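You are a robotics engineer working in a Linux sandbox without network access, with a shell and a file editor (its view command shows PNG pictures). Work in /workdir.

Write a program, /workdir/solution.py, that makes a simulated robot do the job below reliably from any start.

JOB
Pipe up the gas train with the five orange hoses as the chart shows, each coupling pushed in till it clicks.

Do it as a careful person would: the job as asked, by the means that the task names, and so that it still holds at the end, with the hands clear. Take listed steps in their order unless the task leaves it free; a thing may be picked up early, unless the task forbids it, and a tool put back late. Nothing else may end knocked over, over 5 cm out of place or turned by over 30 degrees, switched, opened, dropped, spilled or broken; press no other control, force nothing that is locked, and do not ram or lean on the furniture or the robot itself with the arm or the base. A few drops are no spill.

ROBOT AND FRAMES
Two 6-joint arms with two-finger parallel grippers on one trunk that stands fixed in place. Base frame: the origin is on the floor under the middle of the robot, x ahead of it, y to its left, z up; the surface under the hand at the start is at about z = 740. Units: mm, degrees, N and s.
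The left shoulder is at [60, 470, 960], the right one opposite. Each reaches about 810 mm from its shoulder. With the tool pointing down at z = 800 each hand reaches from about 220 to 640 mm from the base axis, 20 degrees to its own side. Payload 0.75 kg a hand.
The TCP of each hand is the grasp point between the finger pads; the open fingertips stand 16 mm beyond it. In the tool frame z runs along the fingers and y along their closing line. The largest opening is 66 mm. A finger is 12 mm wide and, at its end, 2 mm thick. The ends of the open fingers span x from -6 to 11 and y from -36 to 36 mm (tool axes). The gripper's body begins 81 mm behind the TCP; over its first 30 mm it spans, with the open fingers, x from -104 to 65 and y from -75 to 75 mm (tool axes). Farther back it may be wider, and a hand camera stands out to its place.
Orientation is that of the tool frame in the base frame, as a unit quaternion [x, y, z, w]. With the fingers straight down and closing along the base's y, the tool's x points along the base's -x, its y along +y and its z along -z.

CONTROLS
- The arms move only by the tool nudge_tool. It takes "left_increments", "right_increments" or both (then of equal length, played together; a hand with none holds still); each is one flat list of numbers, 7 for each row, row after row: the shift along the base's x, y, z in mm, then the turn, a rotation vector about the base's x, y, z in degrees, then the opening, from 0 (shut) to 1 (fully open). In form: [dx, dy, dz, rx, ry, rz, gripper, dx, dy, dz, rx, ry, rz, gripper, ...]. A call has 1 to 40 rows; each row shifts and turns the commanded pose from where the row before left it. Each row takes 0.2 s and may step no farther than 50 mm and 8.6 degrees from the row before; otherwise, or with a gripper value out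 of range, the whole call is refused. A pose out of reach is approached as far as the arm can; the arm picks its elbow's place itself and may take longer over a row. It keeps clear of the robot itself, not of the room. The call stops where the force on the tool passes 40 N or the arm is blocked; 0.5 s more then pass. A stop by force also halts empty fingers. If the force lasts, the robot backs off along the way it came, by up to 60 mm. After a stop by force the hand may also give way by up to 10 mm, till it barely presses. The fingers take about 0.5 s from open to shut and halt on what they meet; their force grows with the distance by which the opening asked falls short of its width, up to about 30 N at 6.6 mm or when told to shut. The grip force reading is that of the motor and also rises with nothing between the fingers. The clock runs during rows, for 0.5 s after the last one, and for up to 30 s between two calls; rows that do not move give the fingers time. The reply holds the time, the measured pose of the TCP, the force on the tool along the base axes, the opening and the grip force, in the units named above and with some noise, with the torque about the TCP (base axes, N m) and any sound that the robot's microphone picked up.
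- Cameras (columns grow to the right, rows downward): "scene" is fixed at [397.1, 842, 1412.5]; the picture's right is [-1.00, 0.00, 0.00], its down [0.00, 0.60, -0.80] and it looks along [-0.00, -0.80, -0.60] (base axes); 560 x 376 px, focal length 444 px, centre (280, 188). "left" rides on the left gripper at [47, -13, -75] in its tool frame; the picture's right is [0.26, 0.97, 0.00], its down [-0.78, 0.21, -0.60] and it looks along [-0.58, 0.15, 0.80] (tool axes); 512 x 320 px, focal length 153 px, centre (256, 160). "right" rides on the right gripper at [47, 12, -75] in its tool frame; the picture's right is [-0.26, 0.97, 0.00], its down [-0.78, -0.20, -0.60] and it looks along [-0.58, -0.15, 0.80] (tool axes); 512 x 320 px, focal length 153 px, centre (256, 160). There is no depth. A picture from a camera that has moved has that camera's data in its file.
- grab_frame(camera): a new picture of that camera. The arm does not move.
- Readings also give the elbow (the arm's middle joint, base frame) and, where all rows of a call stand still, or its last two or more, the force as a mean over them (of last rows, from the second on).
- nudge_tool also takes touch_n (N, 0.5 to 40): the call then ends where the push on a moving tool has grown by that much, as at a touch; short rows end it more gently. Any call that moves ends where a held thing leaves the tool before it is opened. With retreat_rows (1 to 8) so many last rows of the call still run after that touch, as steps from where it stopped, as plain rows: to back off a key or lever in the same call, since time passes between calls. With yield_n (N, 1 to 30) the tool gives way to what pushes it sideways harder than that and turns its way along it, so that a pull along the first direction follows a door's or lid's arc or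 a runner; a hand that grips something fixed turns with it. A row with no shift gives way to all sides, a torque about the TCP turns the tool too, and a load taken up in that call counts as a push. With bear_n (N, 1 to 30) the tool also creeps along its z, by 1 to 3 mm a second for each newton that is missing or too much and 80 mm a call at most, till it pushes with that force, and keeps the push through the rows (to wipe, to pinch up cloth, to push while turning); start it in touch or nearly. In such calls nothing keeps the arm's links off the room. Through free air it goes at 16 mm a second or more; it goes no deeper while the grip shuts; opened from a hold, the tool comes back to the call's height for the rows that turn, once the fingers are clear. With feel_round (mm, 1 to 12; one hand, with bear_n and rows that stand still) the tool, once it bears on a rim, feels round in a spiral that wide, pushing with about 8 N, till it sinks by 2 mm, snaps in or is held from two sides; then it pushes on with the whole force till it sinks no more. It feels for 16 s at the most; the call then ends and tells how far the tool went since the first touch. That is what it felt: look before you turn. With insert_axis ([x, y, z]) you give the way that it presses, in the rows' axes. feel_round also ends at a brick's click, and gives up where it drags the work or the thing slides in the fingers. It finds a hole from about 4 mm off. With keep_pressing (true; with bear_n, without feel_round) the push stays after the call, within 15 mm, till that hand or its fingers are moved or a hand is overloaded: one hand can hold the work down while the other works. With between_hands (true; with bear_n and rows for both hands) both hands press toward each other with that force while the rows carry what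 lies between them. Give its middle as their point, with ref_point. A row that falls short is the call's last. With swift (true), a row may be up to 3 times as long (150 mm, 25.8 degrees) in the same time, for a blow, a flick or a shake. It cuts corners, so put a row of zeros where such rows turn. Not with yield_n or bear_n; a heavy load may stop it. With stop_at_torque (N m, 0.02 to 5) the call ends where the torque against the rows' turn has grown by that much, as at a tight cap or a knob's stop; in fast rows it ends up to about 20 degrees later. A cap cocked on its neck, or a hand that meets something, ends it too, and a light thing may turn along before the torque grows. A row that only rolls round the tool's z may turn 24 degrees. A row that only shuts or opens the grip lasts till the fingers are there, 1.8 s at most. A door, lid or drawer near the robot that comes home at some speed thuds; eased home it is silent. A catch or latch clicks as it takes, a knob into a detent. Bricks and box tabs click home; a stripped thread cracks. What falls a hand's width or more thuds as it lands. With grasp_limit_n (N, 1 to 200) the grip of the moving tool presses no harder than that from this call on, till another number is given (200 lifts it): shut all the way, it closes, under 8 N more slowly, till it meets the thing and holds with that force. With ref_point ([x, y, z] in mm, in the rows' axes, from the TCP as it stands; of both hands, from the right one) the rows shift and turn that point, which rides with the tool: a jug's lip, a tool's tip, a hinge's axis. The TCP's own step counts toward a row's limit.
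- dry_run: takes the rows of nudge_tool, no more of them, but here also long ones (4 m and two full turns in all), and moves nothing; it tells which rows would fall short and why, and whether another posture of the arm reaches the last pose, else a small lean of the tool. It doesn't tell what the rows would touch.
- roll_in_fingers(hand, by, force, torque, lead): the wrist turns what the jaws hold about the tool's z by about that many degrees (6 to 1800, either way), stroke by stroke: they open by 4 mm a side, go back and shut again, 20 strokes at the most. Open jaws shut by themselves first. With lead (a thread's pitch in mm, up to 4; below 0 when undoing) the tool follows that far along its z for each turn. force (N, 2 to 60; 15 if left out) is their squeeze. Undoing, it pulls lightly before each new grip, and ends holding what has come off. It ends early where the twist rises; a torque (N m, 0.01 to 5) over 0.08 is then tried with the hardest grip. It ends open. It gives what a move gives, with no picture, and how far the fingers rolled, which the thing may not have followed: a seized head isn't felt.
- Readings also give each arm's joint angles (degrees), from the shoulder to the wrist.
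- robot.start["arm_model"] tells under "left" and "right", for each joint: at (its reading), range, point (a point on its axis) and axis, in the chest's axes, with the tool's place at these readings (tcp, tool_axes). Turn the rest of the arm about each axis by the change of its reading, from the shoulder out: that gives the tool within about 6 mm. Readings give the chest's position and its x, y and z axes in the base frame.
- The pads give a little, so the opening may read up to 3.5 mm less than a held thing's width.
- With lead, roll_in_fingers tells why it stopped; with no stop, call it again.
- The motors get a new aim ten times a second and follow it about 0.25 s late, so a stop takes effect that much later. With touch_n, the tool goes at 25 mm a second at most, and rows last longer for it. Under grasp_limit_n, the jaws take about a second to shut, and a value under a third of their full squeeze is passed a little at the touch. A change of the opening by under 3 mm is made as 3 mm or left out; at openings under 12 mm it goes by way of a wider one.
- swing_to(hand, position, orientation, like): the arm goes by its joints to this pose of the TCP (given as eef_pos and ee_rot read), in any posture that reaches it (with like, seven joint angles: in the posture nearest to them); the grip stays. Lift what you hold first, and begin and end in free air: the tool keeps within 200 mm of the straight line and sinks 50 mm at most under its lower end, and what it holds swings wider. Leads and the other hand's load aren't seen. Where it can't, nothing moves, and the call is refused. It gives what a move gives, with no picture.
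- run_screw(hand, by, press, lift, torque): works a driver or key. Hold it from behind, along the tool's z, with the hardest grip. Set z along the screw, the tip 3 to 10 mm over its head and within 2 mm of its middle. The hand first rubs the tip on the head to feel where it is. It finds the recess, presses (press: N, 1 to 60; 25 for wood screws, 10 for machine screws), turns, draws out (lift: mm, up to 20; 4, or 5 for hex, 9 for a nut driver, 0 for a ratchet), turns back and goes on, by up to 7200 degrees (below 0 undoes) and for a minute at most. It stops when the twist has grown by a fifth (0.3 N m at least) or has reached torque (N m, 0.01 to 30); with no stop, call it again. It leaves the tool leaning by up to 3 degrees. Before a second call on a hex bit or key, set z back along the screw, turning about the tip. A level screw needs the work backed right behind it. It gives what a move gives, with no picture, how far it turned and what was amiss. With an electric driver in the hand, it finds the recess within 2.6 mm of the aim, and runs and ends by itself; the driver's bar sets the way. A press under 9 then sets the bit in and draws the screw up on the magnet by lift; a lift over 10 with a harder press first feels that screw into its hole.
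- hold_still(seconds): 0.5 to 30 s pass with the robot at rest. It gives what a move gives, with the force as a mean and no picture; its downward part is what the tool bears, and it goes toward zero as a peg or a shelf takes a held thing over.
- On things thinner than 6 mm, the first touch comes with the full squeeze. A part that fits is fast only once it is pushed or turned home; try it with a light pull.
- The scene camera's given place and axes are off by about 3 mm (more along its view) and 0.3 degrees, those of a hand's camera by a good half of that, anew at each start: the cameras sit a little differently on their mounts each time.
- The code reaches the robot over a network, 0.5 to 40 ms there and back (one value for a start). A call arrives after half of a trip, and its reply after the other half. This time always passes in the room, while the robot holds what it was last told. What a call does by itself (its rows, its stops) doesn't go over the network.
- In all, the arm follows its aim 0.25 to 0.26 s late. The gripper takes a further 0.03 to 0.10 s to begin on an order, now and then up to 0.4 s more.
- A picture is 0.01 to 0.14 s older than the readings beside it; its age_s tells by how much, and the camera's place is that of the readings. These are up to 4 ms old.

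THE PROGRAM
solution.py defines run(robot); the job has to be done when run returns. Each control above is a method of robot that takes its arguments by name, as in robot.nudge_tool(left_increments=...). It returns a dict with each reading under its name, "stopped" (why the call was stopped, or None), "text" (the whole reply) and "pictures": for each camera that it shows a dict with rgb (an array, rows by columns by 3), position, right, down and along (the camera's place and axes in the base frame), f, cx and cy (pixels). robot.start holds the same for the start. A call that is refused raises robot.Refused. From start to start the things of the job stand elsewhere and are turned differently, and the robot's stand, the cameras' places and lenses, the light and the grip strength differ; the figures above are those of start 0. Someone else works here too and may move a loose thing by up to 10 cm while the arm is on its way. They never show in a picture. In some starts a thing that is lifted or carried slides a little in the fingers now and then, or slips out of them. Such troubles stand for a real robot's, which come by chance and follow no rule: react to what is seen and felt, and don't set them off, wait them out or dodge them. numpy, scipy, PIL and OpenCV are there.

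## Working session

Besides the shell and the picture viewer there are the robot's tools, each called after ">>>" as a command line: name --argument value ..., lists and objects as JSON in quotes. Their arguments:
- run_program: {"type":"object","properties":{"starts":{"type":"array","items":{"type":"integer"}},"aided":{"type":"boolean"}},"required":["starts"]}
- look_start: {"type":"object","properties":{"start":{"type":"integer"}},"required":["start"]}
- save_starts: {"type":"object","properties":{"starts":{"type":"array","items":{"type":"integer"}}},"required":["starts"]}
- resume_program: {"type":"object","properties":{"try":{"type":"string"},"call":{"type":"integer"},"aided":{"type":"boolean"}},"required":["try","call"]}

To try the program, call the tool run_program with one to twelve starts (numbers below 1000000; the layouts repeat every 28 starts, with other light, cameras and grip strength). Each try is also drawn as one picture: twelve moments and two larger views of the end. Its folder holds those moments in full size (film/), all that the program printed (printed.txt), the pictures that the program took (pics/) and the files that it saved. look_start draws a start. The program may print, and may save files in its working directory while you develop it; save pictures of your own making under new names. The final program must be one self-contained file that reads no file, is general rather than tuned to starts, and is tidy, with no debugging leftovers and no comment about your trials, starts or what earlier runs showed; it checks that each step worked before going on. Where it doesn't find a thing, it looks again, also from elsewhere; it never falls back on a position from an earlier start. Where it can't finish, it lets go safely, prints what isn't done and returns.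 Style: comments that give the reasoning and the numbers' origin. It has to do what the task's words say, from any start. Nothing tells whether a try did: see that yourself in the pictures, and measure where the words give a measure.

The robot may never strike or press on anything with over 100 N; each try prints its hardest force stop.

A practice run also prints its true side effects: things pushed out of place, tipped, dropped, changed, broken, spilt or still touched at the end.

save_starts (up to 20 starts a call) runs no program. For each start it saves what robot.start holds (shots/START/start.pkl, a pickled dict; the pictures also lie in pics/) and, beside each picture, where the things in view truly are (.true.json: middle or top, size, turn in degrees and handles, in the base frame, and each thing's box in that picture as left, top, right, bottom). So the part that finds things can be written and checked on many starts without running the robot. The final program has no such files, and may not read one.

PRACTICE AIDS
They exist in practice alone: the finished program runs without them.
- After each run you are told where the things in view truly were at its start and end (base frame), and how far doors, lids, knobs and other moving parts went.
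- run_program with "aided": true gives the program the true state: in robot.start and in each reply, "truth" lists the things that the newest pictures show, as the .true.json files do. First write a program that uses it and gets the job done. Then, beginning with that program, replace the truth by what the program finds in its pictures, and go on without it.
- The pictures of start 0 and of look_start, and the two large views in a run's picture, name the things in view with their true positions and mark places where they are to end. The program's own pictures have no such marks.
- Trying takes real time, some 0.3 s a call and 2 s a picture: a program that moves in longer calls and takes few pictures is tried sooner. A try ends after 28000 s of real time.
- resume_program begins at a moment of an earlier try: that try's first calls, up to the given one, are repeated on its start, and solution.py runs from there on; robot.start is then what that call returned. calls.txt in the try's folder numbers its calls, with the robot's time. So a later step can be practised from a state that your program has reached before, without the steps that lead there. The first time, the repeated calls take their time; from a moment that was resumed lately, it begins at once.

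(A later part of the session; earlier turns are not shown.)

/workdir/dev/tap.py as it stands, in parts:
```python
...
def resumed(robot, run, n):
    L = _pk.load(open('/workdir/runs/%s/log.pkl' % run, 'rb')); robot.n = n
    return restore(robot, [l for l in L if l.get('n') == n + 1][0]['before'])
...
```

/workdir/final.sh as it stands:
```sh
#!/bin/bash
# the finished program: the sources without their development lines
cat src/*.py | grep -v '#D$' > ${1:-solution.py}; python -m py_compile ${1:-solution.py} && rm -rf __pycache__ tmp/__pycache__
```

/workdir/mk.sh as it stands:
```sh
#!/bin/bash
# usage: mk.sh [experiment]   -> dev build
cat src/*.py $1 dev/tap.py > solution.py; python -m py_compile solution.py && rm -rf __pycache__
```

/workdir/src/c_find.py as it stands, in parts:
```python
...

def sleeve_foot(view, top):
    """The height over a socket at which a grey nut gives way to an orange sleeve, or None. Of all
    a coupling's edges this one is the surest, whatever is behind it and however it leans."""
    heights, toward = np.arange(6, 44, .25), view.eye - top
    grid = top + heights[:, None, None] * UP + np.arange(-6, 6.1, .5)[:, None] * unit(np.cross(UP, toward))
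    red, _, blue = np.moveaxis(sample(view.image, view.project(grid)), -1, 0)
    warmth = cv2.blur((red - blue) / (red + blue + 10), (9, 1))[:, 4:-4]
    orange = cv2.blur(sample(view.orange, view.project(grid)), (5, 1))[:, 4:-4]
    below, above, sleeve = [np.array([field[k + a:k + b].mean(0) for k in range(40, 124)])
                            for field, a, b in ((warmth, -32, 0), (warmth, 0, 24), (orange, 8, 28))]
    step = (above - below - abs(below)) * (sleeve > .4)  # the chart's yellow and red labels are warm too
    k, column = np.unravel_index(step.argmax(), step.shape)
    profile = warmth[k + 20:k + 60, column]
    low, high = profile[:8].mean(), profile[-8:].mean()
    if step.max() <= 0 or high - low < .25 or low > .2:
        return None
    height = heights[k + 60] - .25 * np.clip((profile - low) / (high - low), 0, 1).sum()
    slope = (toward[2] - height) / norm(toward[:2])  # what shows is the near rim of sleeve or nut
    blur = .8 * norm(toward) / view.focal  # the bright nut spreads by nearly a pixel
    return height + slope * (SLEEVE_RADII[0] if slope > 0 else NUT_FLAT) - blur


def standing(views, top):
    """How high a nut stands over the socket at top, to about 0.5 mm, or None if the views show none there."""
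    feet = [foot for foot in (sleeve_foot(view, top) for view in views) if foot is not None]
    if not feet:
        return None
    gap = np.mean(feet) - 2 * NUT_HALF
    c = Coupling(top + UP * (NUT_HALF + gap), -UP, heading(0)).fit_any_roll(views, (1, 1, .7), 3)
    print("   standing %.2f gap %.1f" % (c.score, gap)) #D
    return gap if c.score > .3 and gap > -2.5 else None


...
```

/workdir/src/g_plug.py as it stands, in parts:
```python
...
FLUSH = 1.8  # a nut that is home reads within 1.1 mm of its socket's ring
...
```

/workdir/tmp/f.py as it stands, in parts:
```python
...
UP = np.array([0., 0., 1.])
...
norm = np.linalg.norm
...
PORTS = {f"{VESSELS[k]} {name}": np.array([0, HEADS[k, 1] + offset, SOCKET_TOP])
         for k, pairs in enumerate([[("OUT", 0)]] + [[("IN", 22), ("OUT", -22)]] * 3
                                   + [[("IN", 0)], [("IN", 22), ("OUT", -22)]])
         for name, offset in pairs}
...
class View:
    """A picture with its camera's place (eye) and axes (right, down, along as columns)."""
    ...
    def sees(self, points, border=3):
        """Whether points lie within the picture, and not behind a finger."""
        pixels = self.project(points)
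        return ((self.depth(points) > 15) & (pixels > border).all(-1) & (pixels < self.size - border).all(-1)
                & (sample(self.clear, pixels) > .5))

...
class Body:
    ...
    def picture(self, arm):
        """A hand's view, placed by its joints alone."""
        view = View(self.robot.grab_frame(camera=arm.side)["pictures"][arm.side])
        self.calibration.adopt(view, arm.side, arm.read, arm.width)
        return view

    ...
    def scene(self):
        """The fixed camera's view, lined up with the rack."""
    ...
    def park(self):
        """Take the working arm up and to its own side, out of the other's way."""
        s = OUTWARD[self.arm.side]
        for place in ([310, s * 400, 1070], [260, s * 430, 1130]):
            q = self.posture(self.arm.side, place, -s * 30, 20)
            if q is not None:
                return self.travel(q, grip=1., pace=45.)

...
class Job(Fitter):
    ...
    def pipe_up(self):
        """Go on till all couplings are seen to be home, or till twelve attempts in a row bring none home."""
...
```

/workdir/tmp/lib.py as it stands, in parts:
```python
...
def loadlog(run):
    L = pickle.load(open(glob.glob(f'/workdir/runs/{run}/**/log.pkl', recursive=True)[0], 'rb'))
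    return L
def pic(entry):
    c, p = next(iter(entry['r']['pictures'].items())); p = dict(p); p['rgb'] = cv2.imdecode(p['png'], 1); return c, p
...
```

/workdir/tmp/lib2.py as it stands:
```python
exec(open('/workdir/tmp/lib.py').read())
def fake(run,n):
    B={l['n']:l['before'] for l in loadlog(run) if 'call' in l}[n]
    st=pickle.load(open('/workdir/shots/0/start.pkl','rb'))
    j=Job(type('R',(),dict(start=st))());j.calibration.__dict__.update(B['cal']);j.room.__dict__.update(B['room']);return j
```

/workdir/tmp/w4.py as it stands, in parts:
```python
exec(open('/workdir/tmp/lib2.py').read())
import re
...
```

```bash
cd /workdir && cat > tmp/t1.py <<'EOF'
exec(open('/workdir/tmp/lib2.py').read())
src=open('/workdir/bak_053/c_find.py').read()
i=src.index('def sleeve_foot');exec(src[i:src.index('def standing')].replace('def sleeve_foot','def old_foot'))
new_foot=sleeve_foot
import builtins,collections
print=lambda *a:None
T=collections.Counter()
for run in sys.argv[1:]:
    L=loadlog(run);cur=None
    for k,l in enumerate(L):
        if l.get('call')=='grab_frame': cur=l
        elif l.get('note')=='view' and l['pinned']:
            c,p=pic(cur)
            if c=='scene' or not cur['before']: continue
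            v=View(p);v.eye,v.axes,v.clear=l['eye'],l['axes'],l['clear'].astype(np.float32)
            o,R=l['rack'];home=cur['before']['job']['home'];plugged=cur['before']['room']['plugged']
            if cur['before']['job']['held'] is not None: continue
            for port in PORTS:
                top=o+R@PORTS[port]
                if norm(v.eye-top)>260 or not v.sees(top+UP*30): continue
                state='home' if port in home else 'plugged' if port in plugged else 'empty'
                a,b=old_foot(v,top),new_foot(v,top)
                res=[]
                if (a is None)!=(b is None) or (a is not None and abs(a-b)>.05):
                    for f in (old_foot,new_foot):
                        sleeve_foot=f;res.append(standing([v],top))
                    cls=lambda g:'none' if g is None else 'flush' if g<=FLUSH else 'proud'
                    T[state,cls(res[0]),cls(res[1])]+=1
                    if cls(res[0])!=cls(res[1]): builtins.print(run,cur['n'],port,state,round(norm(v.eye-top)),res)
                else: T[state,'same',a is None]+=1
builtins.print(sorted(T.items(),key=str))
EOF
(python tmp/t1.py 053_start106212 053_start99996 053_start102075 053_start104152 > tmp/o1.txt &  python tmp/t1.py 053_start107255 053_start109314 053_start110353 053_start111396 > tmp/o2.txt; wait); cat tmp/o1.txt tmp/o2.txt | cut -c1-600 | tail -50
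```

```text
053_start106212 570 WASHER IN plugged 136 [None, np.float64(4.412585951806967)]
053_start106212 574 WASHER IN plugged 133 [None, np.float64(4.472052765803408)]
[(('empty', 'same', False), 14), (('empty', 'same', True), 151), (('home', 'same', False), 168), (('home', 'same', True), 3), (('plugged', 'none', 'proud'), 2), (('plugged', 'same', False), 65)]
[(('empty', 'same', False), 6), (('empty', 'same', True), 136), (('home', 'same', False), 141), (('home', 'same', True), 8), (('plugged', 'same', False), 60)]
```

```bash
cd /workdir && sed -n 563,571p runs/053_start106212/calls.txt && cat > dev/e47.py <<'EOF'

def run(robot):
    job = resumed(robot, '053_start106212', 567)
    job.calibrate = lambda: None
    job.pipe_up(); job.park(); job.scene()
    _bi.print('not done', [p for p in PORTS if p not in job.home])
EOF
./mk.sh dev/e47.py
```

```text
563 804.4 s nudge_tool
564 805.9 s nudge_tool
565 807.2 s nudge_tool
566 807.2 s grab_frame
567 808.6 s nudge_tool
568 811.5 s nudge_tool
569 812.9 s nudge_tool
570 812.9 s grab_frame
571 814.2 s nudge_tool
```

>>> resume_program --try "053_start106212" --call 567

```text
start 106212: the program ran to its end; ended at 960 s after 105 calls; force stops 1, the hardest at 40 N; side effects: none; picture: runs/054_start106212/film.png
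truly, at the start (base frame, mm): gas hose middle [320.0, -60.0, 744.0]; hose coupling middle [334.0, 121.0, 747.0], turned -4.0 degrees; hose coupling middle [302.0, -241.0, 747.0], turned 174.0 degrees; gas hose middle [385.0, -101.0, 748.0]; hose coupling middle [481.0, 52.0, 755.0], turned -36.0 degrees; hose coupling middle [311.0, -265.0, 747.0], turned 164.0 degrees; gas hose middle [490.0, -9.0, 755.0]; hose coupling middle [363.0, 120.0, 747.0], turned 43.0 degrees; hose coupling middle [617.0, -136.0, 751.0], turned -134.0 degrees; gas hose middle [359.0, -203.0, 748.0]; hose coupling middle [273.0, -44.0, 748.0], turned 30.0 degrees; hose coupling middle [434.0, -368.0, 747.0], turned -156.0 degrees; gas hose middle [462.0, 79.0, 744.0]; hose coupling middle [483.0, 260.0, 747.0], turned -7.0 degrees; hose coupling middle [439.0, -101.0, 747.0], turned 173.0 degrees; hose chart middle [780.0, 22.0, 913.0], turned -82.0 degrees
truly, at the end (base frame, mm): gas hose middle [558.0, 95.0, 960.0]; hose coupling middle [555.0, 197.0, 877.0], turned -162.0 degrees; hose coupling middle [555.0, -10.0, 877.0], turned 99.0 degrees; gas hose middle [545.0, -260.0, 963.0]; hose coupling middle [555.0, -356.0, 877.0], turned 52.0 degrees; hose coupling middle [555.0, -170.0, 877.0], turned -147.0 degrees; gas hose middle [553.0, 22.0, 968.0]; hose coupling middle [555.0, 105.0, 877.0], turned 53.0 degrees; hose coupling middle [554.0, -55.0, 877.0], turned 60.0 degrees; gas hose middle [558.0, -329.0, 971.0]; hose coupling middle [555.0, -262.0, 877.0], turned 118.0 degrees; hose coupling middle [555.0, -400.0, 877.0], turned 140.0 degrees; gas hose middle [556.0, -30.0, 964.0]; hose coupling middle [555.0, 61.0, 877.0], turned 120.0 degrees; hose coupling middle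 [555.0, -125.0, 877.0], turned 135.0 degrees; sealing ring middle [335.0, 470.0, 746.0], turned -90.0 degrees
not done []
real 140 s, 672 calls
```

```bash
cd /workdir && ./final.sh && python tmp/lint.py solution.py | grep -v 'no doc'; wc -l solution.py; grep -n "open(\|pickle\|truth\|note(\|#D\|import " solution.py; sed -n 1,150p solution.py
```

```text
prints: [2152, 2149, 1927, 2136]
2152 solution.py
12:from contextlib import suppress
13:from typing import NamedTuple
15:import cv2
16:import numpy as np
17:from scipy.optimize import linear_sum_assignment
18:from scipy.spatial.transform import Rotation
"""Pipe up the gas train: five hoses, ten push-in couplings.

The hand cameras find the rack, and every picture of it calibrates the soft arms. Then, hose by
hose: a loose coupling is taken by its nut, steered over its socket by sight, set in by feel and
pushed till it clicks and stands flush; the hose is followed to its other end, which is plugged
in alike. After any mishap the program looks again and goes on from what it sees.

Units are mm, N and radians (degrees where a name or a call says so). "World" is the base frame
as pinned to the rack by the hand cameras; "read" poses are those that the motors report. Scores
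run from 0 to 1. Costs only rank choices: 1 is a slight drawback, 10 a reason to find another way.
"""
from contextlib import suppress
from typing import NamedTuple

import cv2
import numpy as np
from scipy.optimize import linear_sum_assignment
from scipy.spatial.transform import Rotation

UP = np.array([0., 0., 1.])
DEG = np.pi / 180
norm = np.linalg.norm


def unit(v):
    return v / np.maximum(norm(v, axis=-1, keepdims=True), 1e-9)


def turn(rotvec):
    """The rotation matrix of a rotation vector."""
    return Rotation.from_rotvec(rotvec).as_matrix()


def turn_of(matrix):
    """The rotation vector of a rotation matrix."""
    return Rotation.from_matrix(matrix).as_rotvec()


def heading(azimuth):
    return np.array([np.cos(azimuth), np.sin(azimuth), 0.])


def azimuth_of(v):
    return np.arctan2(v[1], v[0])


def wrapped(angle):
    return (angle + np.pi) % (2 * np.pi) - np.pi


def level(v):
    """The direction of v as seen from above."""
    return unit(v * [1, 1, 0])


def about(axis, angle):
    """Rotation matrices about the y (1) or z (2) axis, for any array of angles."""
    i, j = (axis + 1) % 3, (axis + 2) % 3
    m = np.zeros(np.shape(angle) + (3, 3))
    m[..., axis, axis] = 1
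    m[..., i, i] = m[..., j, j] = np.cos(angle)
    m[..., j, i] = np.sin(angle)
    m[..., i, j] = -m[..., j, i]
    return m


def pointing(azimuth, pitch):
    """Tool axes with the fingers raised by pitch from straight down, toward the azimuth."""
    return about(2, azimuth) @ about(1, np.pi - pitch)


# ---------------------------------------------------------------- kinematics

# Link lengths and joint ranges (less a margin) as robot.start["arm_model"] gives them.
SHOULDER = {"left": np.array([60., 470., 960.]), "right": np.array([60., -470., 960.])}
OUTWARD = {"left": 1, "right": -1}
UPPER_ARM, CRANK, FOREARM, HAND = np.hypot(60, 300), np.arctan2(60, 300), 300., 199.8
JOINT_LOW = np.array([-170, -100, 6, -170, -100, -170]) * DEG
JOINT_HIGH = np.array([170, 66, 172, 170, 120, 170]) * DEG
JOINT_SIGN = {"left": np.array([-1, 1, 1, -1, 1, -1]), "right": np.ones(6)}
LEVER = np.array([500., 500., 400., 130., 200., 40.])  # mm at the TCP for a radian of each joint


def chain(side, q):
    """Elbow, wrist, TCP, tool axes and the six joint axes, for joint angles of shape (..., 6)."""
    q = np.moveaxis(np.asarray(q), -1, 0)
    waist = about(2, q[0])
    elbow = SHOULDER[side] + (waist @ about(1, q[1] + CRANK))[..., 2] * UPPER_ARM
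    fore = waist @ about(1, q[1] + q[2])
    wrist = elbow + fore[..., 2] * FOREARM
    rolled = fore @ about(2, q[3])
    tool = rolled @ about(1, q[4]) @ about(2, q[5])
    axes = [waist[..., 2], waist[..., 1], waist[..., 1], fore[..., 2], rolled[..., 1], tool[..., 2]]
    return elbow, wrist, wrist + tool[..., 2] * HAND, tool, axes


def forward(side, q):
    """The TCP and the tool's axes."""
    return chain(side, q)[2:4]


def jacobian(side, q, point=None):
    """Shift of a point on the tool (the TCP if none) and the tool's turn, for each joint."""
    elbow, wrist, tcp, _, axes = chain(side, q)
    pivots = np.array([SHOULDER[side], SHOULDER[side], elbow, wrist, wrist, wrist])
    axes = np.array(axes)
    return np.c_[np.cross(axes, (tcp if point is None else point) - pivots), axes].T


def inverse(side, tcp, tool):
    """All joint solutions within range, elbow up: the wrist may be flipped either way."""
    reach = tcp - tool[:, 2] * HAND - SHOULDER[side]
    span = norm(reach)
    if not 120 < span < UPPER_ARM + FOREARM - 6:
        return []
    waist, lean = np.arctan2(reach[1], reach[0]), np.arctan2(np.hypot(*reach[:2]), reach[2])
    upper = lean - np.arccos((UPPER_ARM**2 + span**2 - FOREARM**2) / (2 * UPPER_ARM * span))
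    fore = lean + np.arccos((FOREARM**2 + span**2 - UPPER_ARM**2) / (2 * FOREARM * span))
    m = (about(2, waist) @ about(1, fore)).T @ tool
    found = [np.array([waist, upper - CRANK, fore - upper + CRANK, np.arctan2(s * m[1, 2], s * m[0, 2]),
                       s * np.arccos(np.clip(m[2, 2], -1, 1)), np.arctan2(s * m[2, 1], -s * m[2, 0])])
             for s in (1, -1)]
    return [q for q in found if (q > JOINT_LOW).all() and (q < JOINT_HIGH).all()]


def follow(side, q, goal, tool, stiffness=8., point=np.zeros(3)):
    """Joint angles near q that bring a point of the tool to the goal, with these tool axes.
    Damped, so that a straight wrist does not spin for a small turn. The position counts most, and
    the other joints make up for one that is at the end of its range."""
    start, weight, free = q, np.array([1, 1, 1, 60, 60, 60.]), np.ones(6)
    for _ in range(4):
        tcp, axes = forward(side, q)
        miss = np.r_[goal - tcp - axes @ point, turn_of(tool @ axes.T)] * weight
        jac = jacobian(side, q, tcp + axes @ point) * weight[:, None] * free
        pull = jac.T @ miss + stiffness**2 * (start - q) * free
        q = q + np.linalg.solve(jac.T @ jac + stiffness**2 * np.eye(6), pull)
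        free, q = (JOINT_LOW < q) & (q < JOINT_HIGH), np.clip(q, JOINT_LOW, JOINT_HIGH)
    return q


def line(side, q, goal, tool=None, point=np.zeros(3)):
    """A joint path from q on which a point of the tool goes straight to the goal."""
    tcp, axes = forward(side, q)
    start, spin = tcp + axes @ point, np.zeros(3) if tool is None else turn_of(tool @ axes.T)
    count, path = int(max(norm(goal - start) / 15, norm(spin) / (5 * DEG))) + 1, [q]
    for share in np.arange(1, count + 1) / count:
        path.append(follow(side, path[-1], start + share * (goal - start), turn(share * spin) @ axes, point=point))
    return np.array(path[1:])
```

```bash
cd /workdir && cp solution.py tmp/final_055.py && python -c "
b=200004
print([b+l+28*j*41 for j,l in enumerate([0,1,3,4,6,7,9,11,13,14,16,17])])
b=300020
print(b%28,[b+l+28*j*43 for j,l in enumerate([18,19,21,22,23,24,25,27,10,8,15,26])])"
```

```text
[200004, 201153, 202303, 203452, 204602, 205751, 206901, 208051, 209201, 210350, 211500, 212649]
0 [300038, 301243, 302449, 303654, 304859, 306064, 307269, 308475, 309662, 310864, 312075, 313290]
```

>>> run_program --starts '[200004,201153,202303,203452,204602,205751,206901,208051,209201,210350,211500,212649]'

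```text
start 200004: the program ran to its end; ended at 776 s after 539 calls; force stops 0; side effects: none; picture: runs/055_start200004/film.png
truly, at the start (base frame, mm): gas hose middle [286.0, 160.0, 744.0]; hose coupling middle [273.0, 341.0, 747.0], turned 3.0 degrees; hose coupling middle [295.0, -21.0, 747.0], turned -177.0 degrees; gas hose middle [381.0, 18.0, 744.0]; hose coupling middle [412.0, 197.0, 747.0], turned -10.0 degrees; hose coupling middle [343.0, -160.0, 747.0], turned 168.0 degrees; gas hose middle [490.0, 121.0, 744.0]; hose coupling middle [487.0, 301.0, 747.0], turned 5.0 degrees; hose coupling middle [464.0, -58.0, 747.0], turned 169.0 degrees; gas hose middle [433.0, -101.0, 744.0]; hose coupling middle [444.0, 81.0, 747.0], turned -5.0 degrees; hose coupling middle [427.0, -282.0, 747.0], turned 180.0 degrees; gas hose middle [465.0, 189.0, 745.0]; hose coupling middle [440.0, 369.0, 747.0], turned 6.0 degrees; hose coupling middle [493.0, 10.0, 748.0], turned -169.0 degrees; hose chart middle [755.0, 175.0, 913.0], turned -107.0 degrees
truly, at the end (base frame, mm): gas hose middle [556.0, 246.0, 960.0]; hose coupling middle [555.0, 348.0, 877.0], turned 171.0 degrees; hose coupling middle [555.0, 140.0, 877.0], turned 120.0 degrees; gas hose middle [551.0, -175.0, 970.0]; hose coupling middle [555.0, -249.0, 877.0], turned 117.0 degrees; hose coupling middle [555.0, -113.0, 877.0], turned 135.0 degrees; gas hose middle [553.0, 173.0, 968.0]; hose coupling middle [555.0, 255.0, 877.0], turned 21.0 degrees; hose coupling middle [555.0, 95.0, 877.0], turned 74.0 degrees; gas hose middle [560.0, 120.0, 964.0]; hose coupling middle [555.0, 210.0, 877.0], turned 120.0 degrees; hose coupling middle [555.0, 25.0, 877.0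], turned 162.0 degrees; gas hose middle [554.0, -115.0, 964.0]; hose coupling middle [555.0, -20.0, 877.0], turned 70.0 degrees; hose coupling middle [555.0, -206.0, 877.0], turned 74.0 degrees; yellow tray middle [400.0, -505.0, 757.0], turned -90.0 degrees

start 201153: the program ran to its end; ended at 881 s after 614 calls; force stops 0; side effects: none; picture: runs/055_start201153/film.png
truly, at the start (base frame, mm): gas hose middle [279.0, 209.0, 744.0]; hose coupling middle [267.0, 390.0, 747.0], turned 3.0 degrees; hose coupling middle [288.0, 28.0, 747.0], turned -177.0 degrees; gas hose middle [423.0, 7.0, 744.0]; hose coupling middle [403.0, 187.0, 747.0], turned 8.0 degrees; hose coupling middle [429.0, -175.0, 747.0], turned -179.0 degrees; gas hose middle [326.0, 119.0, 744.0]; hose coupling middle [358.0, 298.0, 747.0], turned -11.0 degrees; hose coupling middle [291.0, -59.0, 747.0], turned 169.0 degrees; gas hose middle [407.0, 0.0, 747.0]; hose coupling middle [441.0, 178.0, 748.0], turned -11.0 degrees; hose coupling middle [370.0, -178.0, 747.0], turned 169.0 degrees; gas hose middle [463.0, 167.0, 744.0]; hose coupling middle [460.0, 348.0, 747.0], turned 1.0 degrees; hose coupling middle [464.0, -15.0, 747.0], turned -179.0 degrees; hose chart middle [763.0, -71.0, 913.0], turned -92.0 degrees
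truly, at the end (base frame, mm): gas hose middle [544.0, 183.0, 967.0]; hose coupling middle [555.0, 96.0, 877.0], turned 137.0 degrees; hose coupling middle [556.0, 254.0, 877.0], turned 137.0 degrees; gas hose middle [551.0, -114.0, 964.0]; hose coupling middle [555.0, -20.0, 877.0], turned 74.0 degrees; hose coupling middle [554.0, -205.0, 877.0], turned -7.0 degrees; gas hose middle [555.0, 247.0, 960.0]; hose coupling middle [555.0, 348.0, 877.0], turned 166.0 degrees; hose coupling middle [555.0, 140.0, 877.0], turned 119.0 degrees; gas hose middle [546.0, -173.0, 970.0]; hose coupling middle [554.0, -249.0, 877.0], turned 115.0 degrees; hose coupling middle [556.0, -113.0, 877.0], turned 144.0 degrees; gas hose middle [541.0, 127.0, 961.0]; hose coupling middle [555.0, 25.0, 877.0], turned 123.0 degrees; hose coupling middle [555.0, 210.0, 877.0], turned 134.0 degrees; yellow tray middle [400.0, -505.0, 757.0], turned -90.0 degrees
Looking again: the hose's loose end is not seen within reach

start 202303: the program ran to its end; ended at 813 s after 579 calls; force stops 0; side effects: none; picture: runs/055_start202303/film.png
truly, at the start (base frame, mm): gas hose middle [239.0, 52.0, 744.0]; hose coupling middle [260.0, 233.0, 747.0], turned -7.0 degrees; hose coupling middle [214.0, -127.0, 747.0], turned 173.0 degrees; gas hose middle [272.0, -240.0, 744.0]; hose coupling middle [259.0, -59.0, 747.0], turned 4.0 degrees; hose coupling middle [282.0, -422.0, 747.0], turned -176.0 degrees; gas hose middle [401.0, -81.0, 744.0]; hose coupling middle [378.0, 99.0, 747.0], turned 7.0 degrees; hose coupling middle [421.0, -262.0, 747.0], turned -173.0 degrees; gas hose middle [375.0, -183.0, 744.0]; hose coupling middle [375.0, -1.0, 747.0], turned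 0.0 degrees; hose coupling middle [372.0, -364.0, 747.0], turned 180.0 degrees; gas hose middle [324.0, -30.0, 744.0]; hose coupling middle [337.0, 151.0, 747.0], turned -4.0 degrees; hose coupling middle [309.0, -211.0, 747.0], turned 176.0 degrees; hose chart middle [712.0, -186.0, 913.0], turned -75.0 degrees
truly, at the end (base frame, mm): gas hose middle [504.0, 22.0, 968.0]; hose coupling middle [505.0, 105.0, 877.0], turned 63.0 degrees; hose coupling middle [505.0, -55.0, 877.0], turned 32.0 degrees; gas hose middle [492.0, -321.0, 968.0]; hose coupling middle [505.0, -399.0, 877.0], turned 117.0 degrees; hose coupling middle [506.0, -262.0, 877.0], turned 134.0 degrees; gas hose middle [507.0, -35.0, 965.0]; hose coupling middle [505.0, 61.0, 877.0], turned 50.0 degrees; hose coupling middle [505.0, -125.0, 877.0], turned 60.0 degrees; gas hose middle [493.0, -255.0, 962.0]; hose coupling middle [505.0, -355.0, 877.0], turned 101.0 degrees; hose coupling middle [505.0, -169.0, 877.0], turned 132.0 degrees; gas hose middle [511.0, 96.0, 960.0]; hose coupling middle [505.0, 198.0, 877.0], turned 130.0 degrees; hose coupling middle [505.0, -10.0, 877.0], turned 130.0 degrees; sealing ring middle [285.0, 470.0, 746.0], turned -90.0 degrees

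start 203452: the program ran to its end; ended at 728 s after 512 calls; force stops 0; side effects: none; picture: runs/055_start203452/film.png
truly, at the start (base frame, mm): gas hose middle [297.0, 133.0, 744.0]; hose coupling middle [307.0, 314.0, 747.0], turned -4.0 degrees; hose coupling middle [283.0, -48.0, 747.0], turned 176.0 degrees; gas hose middle [343.0, -36.0, 744.0]; hose coupling middle [345.0, 146.0, 747.0], turned -1.0 degrees; hose coupling middle [339.0, -217.0, 747.0], turned 179.0 degrees; gas hose middle [478.0, -12.0, 744.0]; hose coupling middle [497.0, 169.0, 747.0], turned -7.0 degrees; hose coupling middle [455.0, -192.0, 747.0], turned 173.0 degrees; gas hose middle [389.0, -112.0, 744.0]; hose coupling middle [411.0, 68.0, 747.0], turned -7.0 degrees; hose coupling middle [365.0, -292.0, 747.0], turned 173.0 degrees; gas hose middle [436.0, 174.0, 744.0]; hose coupling middle [402.0, 352.0, 747.0], turned 10.0 degrees; hose coupling middle [467.0, -5.0, 747.0], turned -170.0 degrees
truly, at the end (base frame, mm): gas hose middle [554.0, 199.0, 960.0]; hose coupling middle [555.0, 90.0, 877.0], turned 102.0 degrees; hose coupling middle [555.0, 297.0, 877.0], turned 134.0 degrees; gas hose middle [553.0, 127.0, 968.0]; hose coupling middle [555.0, 205.0, 877.0], turned -175.0 degrees; hose coupling middle [555.0, 45.0, 877.0], turned 129.0 degrees; gas hose middle [552.0, 69.0, 964.0]; hose coupling middle [554.0, 161.0, 877.0], turned 129.0 degrees; hose coupling middle [555.0, -26.0, 877.0], turned 110.0 degrees; gas hose middle [547.0, -223.0, 969.0]; hose coupling middle [555.0, -299.0, 877.0], turned 113.0 degrees; hose coupling middle [556.0, -163.0, 877.0], turned 133.0 degrees; gas hose middle [551.0, -165.0, 964.0]; hose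 coupling middle [555.0, -70.0, 877.0], turned 61.0 degrees; hose coupling middle [555.0, -256.0, 877.0], turned 24.0 degrees; yellow tray middle [400.0, -555.0, 757.0], turned -90.0 degrees

start 204602: the program ran to its end; ended at 892 s after 623 calls; force stops 0; side effects: none; picture: runs/055_start204602/film.png
truly, at the start (base frame, mm): gas hose middle [294.0, 294.0, 744.0]; hose coupling middle [351.0, 466.0, 747.0], turned -19.0 degrees; hose coupling middle [235.0, 122.0, 747.0], turned 161.0 degrees; gas hose middle [338.0, 31.0, 744.0]; hose coupling middle [372.0, 209.0, 747.0], turned -15.0 degrees; hose coupling middle [320.0, -149.0, 747.0], turned 177.0 degrees; gas hose middle [320.0, 127.0, 744.0]; hose coupling middle [343.0, 308.0, 747.0], turned -10.0 degrees; hose coupling middle [304.0, -54.0, 747.0], turned 176.0 degrees; gas hose middle [368.0, -63.0, 744.0]; hose coupling middle [361.0, 119.0, 747.0], turned -2.0 degrees; hose coupling middle [396.0, -242.0, 747.0], turned -166.0 degrees; gas hose middle [426.0, 77.0, 744.0]; hose coupling middle [385.0, 254.0, 747.0], turned 16.0 degrees; hose coupling middle [450.0, -103.0, 747.0], turned -174.0 degrees; hose chart middle [665.0, 141.0, 913.0], turned -94.0 degrees
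truly, at the end (base frame, mm): gas hose middle [508.0, 172.0, 968.0]; hose coupling middle [505.0, 255.0, 877.0], turned 52.0 degrees; hose coupling middle [505.0, 96.0, 877.0], turned 11.0 degrees; gas hose middle [504.0, 120.0, 964.0]; hose coupling middle [505.0, 211.0, 877.0], turned 129.0 degrees; hose coupling middle [505.0, 25.0, 877.0], turned 129.0 degrees; gas hose middle [499.0, -173.0, 969.0]; hose coupling middle [505.0, -249.0, 877.0], turned 68.0 degrees; hose coupling middle [506.0, -113.0, 877.0], turned 133.0 degrees; gas hose middle [503.0, -116.0, 964.0]; hose coupling middle [505.0, -19.0, 877.0], turned 67.0 degrees; hose coupling middle [505.0, -206.0, 877.0], turned 77.0 degrees; gas hose middle [493.0, 237.0, 957.0]; hose coupling middle [505.0, 140.0, 877.0], turned 55.0 degrees; hose coupling middle [504.0, 347.0, 877.0], turned 64.0 degrees; yellow tray middle [350.0, -505.0, 757.0], turned -90.0 degrees

start 205751: the program ran to its end; ended at 832 s after 583 calls; force stops 0; side effects: none; picture: runs/055_start205751/film.png
truly, at the start (base frame, mm): gas hose middle [314.0, 169.0, 744.0]; hose coupling middle [347.0, 347.0, 747.0], turned -11.0 degrees; hose coupling middle [277.0, -9.0, 747.0], turned 169.0 degrees; gas hose middle [366.0, -140.0, 744.0]; hose coupling middle [348.0, 41.0, 747.0], turned 5.0 degrees; hose coupling middle [380.0, -321.0, 747.0], turned -175.0 degrees; gas hose middle [379.0, 48.0, 746.0]; hose coupling middle [406.0, 228.0, 747.0], turned -8.0 degrees; hose coupling middle [344.0, -130.0, 748.0], turned 168.0 degrees; gas hose middle [457.0, -178.0, 744.0]; hose coupling middle [469.0, 3.0, 747.0], turned -2.0 degrees; hose coupling middle [432.0, -358.0, 747.0], turned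 171.0 degrees; gas hose middle [487.0, 13.0, 744.0]; hose coupling middle [476.0, 194.0, 747.0], turned 4.0 degrees; hose coupling middle [497.0, -168.0, 747.0], turned -175.0 degrees; hose chart middle [776.0, -155.0, 913.0], turned -92.0 degrees
truly, at the end (base frame, mm): gas hose middle [552.0, 150.0, 958.0]; hose coupling middle [555.0, 40.0, 878.0], turned 64.0 degrees; hose coupling middle [555.0, 247.0, 877.0], turned 134.0 degrees; gas hose middle [548.0, -284.0, 970.0]; hose coupling middle [555.0, -212.0, 877.0], turned 63.0 degrees; hose coupling middle [554.0, -349.0, 877.0], turned 37.0 degrees; gas hose middle [554.0, 15.0, 965.0]; hose coupling middle [555.0, 110.0, 877.0], turned 51.0 degrees; hose coupling middle [555.0, -75.0, 877.0], turned 61.0 degrees; gas hose middle [554.0, -208.0, 965.0]; hose coupling middle [555.0, -305.0, 877.0], turned 85.0 degrees; hose coupling middle [555.0, -120.0, 877.0], turned 138.0 degrees; gas hose middle [549.0, 70.0, 969.0]; hose coupling middle [555.0, 155.0, 877.0], turned 20.0 degrees; hose coupling middle [554.0, -5.0, 878.0], turned 70.0 degrees; sealing ring middle [335.0, 520.0, 746.0], turned -90.0 degrees

start 206901: the program ran to its end; ended at 730 s after 519 calls; force stops 0; side effects: none; picture: runs/055_start206901/film.png
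truly, at the start (base frame, mm): gas hose middle [315.0, 209.0, 744.0]; hose coupling middle [340.0, 388.0, 747.0], turned -9.0 degrees; hose coupling middle [286.0, 29.0, 747.0], turned 171.0 degrees; gas hose middle [338.0, -114.0, 744.0]; hose coupling middle [343.0, 68.0, 747.0], turned -2.0 degrees; hose coupling middle [330.0, -295.0, 747.0], turned 178.0 degrees; gas hose middle [374.0, 124.0, 744.0]; hose coupling middle [356.0, 304.0, 747.0], turned 5.0 degrees; hose coupling middle [389.0, -57.0, 747.0], turned -175.0 degrees; gas hose middle [451.0, -137.0, 744.0]; hose coupling middle [494.0, 39.0, 747.0], turned -14.0 degrees; hose coupling middle [405.0, -312.0, 747.0], turned 166.0 degrees; gas hose middle [440.0, 147.0, 744.0]; hose coupling middle [414.0, 327.0, 747.0], turned 8.0 degrees; hose coupling middle [463.0, -33.0, 747.0], turned -172.0 degrees
truly, at the end (base frame, mm): gas hose middle [558.0, 191.0, 961.0]; hose coupling middle [555.0, 297.0, 877.0], turned 52.0 degrees; hose coupling middle [555.0, 90.0, 877.0], turned 7.0 degrees; gas hose middle [546.0, -169.0, 963.0]; hose coupling middle [556.0, -255.0, 877.0], turned 46.0 degrees; hose coupling middle [554.0, -70.0, 877.0], turned 101.0 degrees; gas hose middle [555.0, 122.0, 969.0]; hose coupling middle [555.0, 205.0, 877.0], turned 52.0 degrees; hose coupling middle [555.0, 46.0, 877.0], turned 60.0 degrees; gas hose middle [537.0, -220.0, 965.0]; hose coupling middle [555.0, -299.0, 877.0], turned 110.0 degrees; hose coupling middle [555.0, -162.0, 877.0], turned 131.0 degrees; gas hose middle [553.0, 65.0, 964.0]; hose coupling middle [555.0, 160.0, 877.0], turned 69.0 degrees; hose coupling middle [554.0, -26.0, 877.0], turned 13.0 degrees; sealing ring middle [335.0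, 570.0, 746.0], turned -90.0 degrees

start 208051: the program ran to its end; ended at 808 s after 584 calls; force stops 0; side effects: none; picture: runs/055_start208051/film.png
truly, at the start (base frame, mm): gas hose middle [251.0, 208.0, 744.0]; hose coupling middle [253.0, 389.0, 747.0], turned -1.0 degrees; hose coupling middle [245.0, 26.0, 747.0], turned 179.0 degrees; gas hose middle [294.0, -1.0, 744.0]; hose coupling middle [283.0, 180.0, 747.0], turned 3.0 degrees; hose coupling middle [301.0, -183.0, 747.0], turned -177.0 degrees; gas hose middle [442.0, 105.0, 744.0]; hose coupling middle [441.0, 287.0, 747.0], turned 0.0 degrees; hose coupling middle [439.0, -77.0, 747.0], turned 180.0 degrees; gas hose middle [377.0, 34.0, 747.0]; hose coupling middle [319.0, 205.0, 748.0], turned 22.0 degrees; hose coupling middle [416.0, -143.0, 747.0], turned -170.0 degrees; gas hose middle [363.0, 131.0, 744.0]; hose coupling middle [403.0, 308.0, 747.0], turned -11.0 degrees; hose coupling middle [318.0, -45.0, 747.0], turned 168.0 degrees; hose chart middle [712.0, 48.0, 913.0], turned -88.0 degrees
truly, at the end (base frame, mm): gas hose middle [507.0, 115.0, 965.0]; hose coupling middle [505.0, 210.0, 877.0], turned 69.0 degrees; hose coupling middle [504.0, 25.0, 877.0], turned 0.0 degrees; gas hose middle [500.0, -173.0, 970.0]; hose coupling middle [505.0, -249.0, 877.0], turned 101.0 degrees; hose coupling middle [505.0, -112.0, 877.0], turned 132.0 degrees; gas hose middle [503.0, -111.0, 965.0]; hose coupling middle [505.0, -19.0, 877.0], turned 118.0 degrees; hose coupling middle [505.0, -205.0, 877.0], turned 137.0 degrees; gas hose middle [499.0, 176.0, 967.0]; hose coupling middle [504.0, 255.0, 877.0], turned -57.0 degrees; hose coupling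 middle [505.0, 96.0, 877.0], turned -1.0 degrees; gas hose middle [504.0, 246.0, 960.0]; hose coupling middle [504.0, 348.0, 877.0], turned 155.0 degrees; hose coupling middle [505.0, 140.0, 877.0], turned 119.0 degrees; yellow tray middle [350.0, -505.0, 757.0], turned -90.0 degrees

start 209201: the program ran to its end; ended at 823 s after 572 calls; force stops 0; side effects: none; picture: runs/055_start209201/film.png
truly, at the start (base frame, mm): gas hose middle [316.0, 229.0, 744.0]; hose coupling middle [346.0, 408.0, 747.0], turned -10.0 degrees; hose coupling middle [283.0, 50.0, 747.0], turned 170.0 degrees; gas hose middle [395.0, -6.0, 747.0]; hose coupling middle [332.0, 164.0, 747.0], turned 14.0 degrees; hose coupling middle [481.0, -165.0, 747.0], turned -144.0 degrees; gas hose middle [397.0, 175.0, 745.0]; hose coupling middle [417.0, 355.0, 747.0], turned -4.0 degrees; hose coupling middle [360.0, -2.0, 748.0], turned 167.0 degrees; gas hose middle [426.0, -45.0, 753.0]; hose coupling middle [477.0, 129.0, 749.0], turned -33.0 degrees; hose coupling middle [385.0, -221.0, 747.0], turned 172.0 degrees; gas hose middle [478.0, 246.0, 744.0]; hose coupling middle [501.0, 426.0, 747.0], turned -8.0 degrees; hose coupling middle [452.0, 67.0, 747.0], turned 172.0 degrees; hose chart middle [741.0, 95.0, 913.0], turned -98.0 degrees
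truly, at the end (base frame, mm): gas hose middle [557.0, 172.0, 968.0]; hose coupling middle [555.0, 255.0, 877.0], turned 50.0 degrees; hose coupling middle [555.0, 96.0, 877.0], turned 16.0 degrees; gas hose middle [552.0, -116.0, 964.0]; hose coupling middle [555.0, -20.0, 877.0], turned 71.0 degrees; hose coupling middle [555.0, -206.0, 877.0], turned -9.0 degrees; gas hose middle [540.0, 128.0, 959.0]; hose coupling middle [555.0, 25.0, 877.0], turned 95.0 degrees; hose coupling middle [555.0, 210.0, 877.0], turned 126.0 degrees; gas hose middle [546.0, -174.0, 970.0]; hose coupling middle [554.0, -249.0, 877.0], turned 81.0 degrees; hose coupling middle [556.0, -113.0, 877.0], turned -167.0 degrees; gas hose middle [539.0, 253.0, 949.0]; hose coupling middle [555.0, 140.0, 878.0], turned 54.0 degrees; hose coupling middle [555.0, 347.0, 877.0], turned 133.0 degrees; yellow tray middle [400.0, -505.0, 757.0], turned -90.0 degrees

start 210350: the program ran to its end; ended at 848 s after 588 calls; force stops 0; side effects: none; picture: runs/055_start210350/film.png
truly, at the start (base frame, mm): gas hose middle [292.0, 72.0, 744.0]; hose coupling middle [338.0, 248.0, 747.0], turned -15.0 degrees; hose coupling middle [243.0, -103.0, 747.0], turned 165.0 degrees; gas hose middle [273.0, -136.0, 748.0]; hose coupling middle [235.0, 41.0, 748.0], turned 14.0 degrees; hose coupling middle [295.0, -316.0, 747.0], turned -175.0 degrees; gas hose middle [355.0, -38.0, 744.0]; hose coupling middle [372.0, 143.0, 747.0], turned -6.0 degrees; hose coupling middle [334.0, -218.0, 747.0], turned 174.0 degrees; gas hose middle [371.0, -180.0, 745.0]; hose coupling middle [423.0, -6.0, 753.0], turned -22.0 degrees; hose coupling middle [343.0, -358.0, 747.0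], turned 177.0 degrees; gas hose middle [430.0, -31.0, 744.0]; hose coupling middle [425.0, 151.0, 747.0], turned -2.0 degrees; hose coupling middle [448.0, -211.0, 747.0], turned -172.0 degrees; hose chart middle [711.0, -157.0, 913.0], turned -83.0 degrees
truly, at the end (base frame, mm): gas hose middle [504.0, 91.0, 960.0]; hose coupling middle [505.0, 197.0, 877.0], turned 49.0 degrees; hose coupling middle [505.0, -10.0, 877.0], turned 72.0 degrees; gas hose middle [486.0, -320.0, 966.0]; hose coupling middle [504.0, -399.0, 877.0], turned 127.0 degrees; hose coupling middle [505.0, -262.0, 877.0], turned 124.0 degrees; gas hose middle [508.0, -35.0, 965.0]; hose coupling middle [505.0, 61.0, 877.0], turned 52.0 degrees; hose coupling middle [505.0, -125.0, 878.0], turned 65.0 degrees; gas hose middle [497.0, -256.0, 964.0]; hose coupling middle [505.0, -355.0, 877.0], turned 112.0 degrees; hose coupling middle [505.0, -170.0, 877.0], turned 133.0 degrees; gas hose middle [502.0, 22.0, 968.0]; hose coupling middle [505.0, 105.0, 877.0], turned 20.0 degrees; hose coupling middle [505.0, -55.0, 877.0], turned 70.0 degrees; sealing ring middle [285.0, 470.0, 746.0], turned -90.0 degrees

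start 211500: the program ran to its end; ended at 846 s after 589 calls; force stops 0; side effects: none; picture: runs/055_start211500/film.png
truly, at the start (base frame, mm): gas hose middle [267.0, 8.0, 744.0]; hose coupling middle [258.0, 189.0, 747.0], turned 2.0 degrees; hose coupling middle [272.0, -174.0, 747.0], turned -178.0 degrees; gas hose middle [330.0, -135.0, 744.0]; hose coupling middle [342.0, 46.0, 747.0], turned -4.0 degrees; hose coupling middle [314.0, -316.0, 747.0], turned 176.0 degrees; gas hose middle [403.0, -17.0, 744.0]; hose coupling middle [426.0, 163.0, 747.0], turned -10.0 degrees; hose coupling middle [384.0, -198.0, 747.0], turned 175.0 degrees; gas hose middle [432.0, -192.0, 746.0]; hose coupling middle [460.0, -13.0, 756.0], turned -13.0 degrees; hose coupling middle [421.0, -373.0, 747.0], turned -180.0 degrees; gas hose middle [444.0, 104.0, 744.0]; hose coupling middle [428.0, 285.0, 747.0], turned 5.0 degrees; hose coupling middle [458.0, -77.0, 747.0], turned -175.0 degrees; hose chart middle [750.0, -39.0, 913.0], turned -80.0 degrees
truly, at the end (base frame, mm): gas hose middle [560.0, 77.0, 968.0]; hose coupling middle [555.0, 155.0, 877.0], turned 173.0 degrees; hose coupling middle [555.0, -5.0, 877.0], turned 128.0 degrees; gas hose middle [554.0, -285.0, 971.0]; hose coupling middle [555.0, -212.0, 877.0], turned 50.0 degrees; hose coupling middle [554.0, -350.0, 877.0], turned 40.0 degrees; gas hose middle [558.0, 19.0, 965.0]; hose coupling middle [555.0, 110.0, 877.0], turned 119.0 degrees; hose coupling middle [555.0, -75.0, 877.0], turned 129.0 degrees; gas hose middle [543.0, -205.0, 962.0]; hose coupling middle [554.0, -305.0, 877.0], turned 108.0 degrees; hose coupling middle [555.0, -120.0, 877.0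], turned 136.0 degrees; gas hose middle [551.0, 142.0, 960.0]; hose coupling middle [555.0, 247.0, 877.0], turned 51.0 degrees; hose coupling middle [555.0, 40.0, 877.0], turned 4.0 degrees; sealing ring middle [335.0, 520.0, 746.0], turned -90.0 degrees

start 212649: the program ran to its end; ended at 822 s after 573 calls; force stops 0; side effects: none; picture: runs/055_start212649/film.png
truly, at the start (base frame, mm): gas hose middle [231.0, 246.0, 744.0]; hose coupling middle [221.0, 427.0, 747.0], turned 3.0 degrees; hose coupling middle [237.0, 65.0, 747.0], turned -177.0 degrees; gas hose middle [265.0, -69.0, 744.0]; hose coupling middle [277.0, 113.0, 747.0], turned -4.0 degrees; hose coupling middle [251.0, -250.0, 747.0], turned 176.0 degrees; gas hose middle [347.0, 230.0, 744.0]; hose coupling middle [362.0, 410.0, 747.0], turned -5.0 degrees; hose coupling middle [329.0, 49.0, 747.0], turned 175.0 degrees; gas hose middle [347.0, 4.0, 744.0]; hose coupling middle [369.0, 184.0, 747.0], turned -8.0 degrees; hose coupling middle [321.0, -175.0, 747.0], turned 172.0 degrees; gas hose middle [418.0, 219.0, 744.0]; hose coupling middle [449.0, 398.0, 747.0], turned -10.0 degrees; hose coupling middle [384.0, 40.0, 747.0], turned 170.0 degrees; hose chart middle [715.0, 119.0, 913.0], turned -85.0 degrees
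truly, at the end (base frame, mm): gas hose middle [502.0, 173.0, 968.0]; hose coupling middle [505.0, 255.0, 877.0], turned 80.0 degrees; hose coupling middle [504.0, 96.0, 877.0], turned 10.0 degrees; gas hose middle [503.0, -184.0, 971.0]; hose coupling middle [506.0, -249.0, 877.0], turned 47.0 degrees; hose coupling middle [504.0, -113.0, 877.0], turned 60.0 degrees; gas hose middle [497.0, -114.0, 964.0]; hose coupling middle [505.0, -19.0, 877.0], turned 78.0 degrees; hose coupling middle [505.0, -205.0, 877.0], turned -10.0 degrees; gas hose middle [505.0, 119.0, 965.0]; hose coupling middle [504.0, 210.0, 877.0], turned 123.0 degrees; hose coupling middle [505.0, 25.0, 877.0], turned 132.0 degrees; gas hose middle [509.0, 245.0, 961.0]; hose coupling middle [505.0, 347.0, 877.0], turned 123.0 degrees; hose coupling middle [505.0, 140.0, 877.0], turned 129.0 degrees; yellow tray middle [350.0, -505.0, 757.0], turned -90.0 degrees
```

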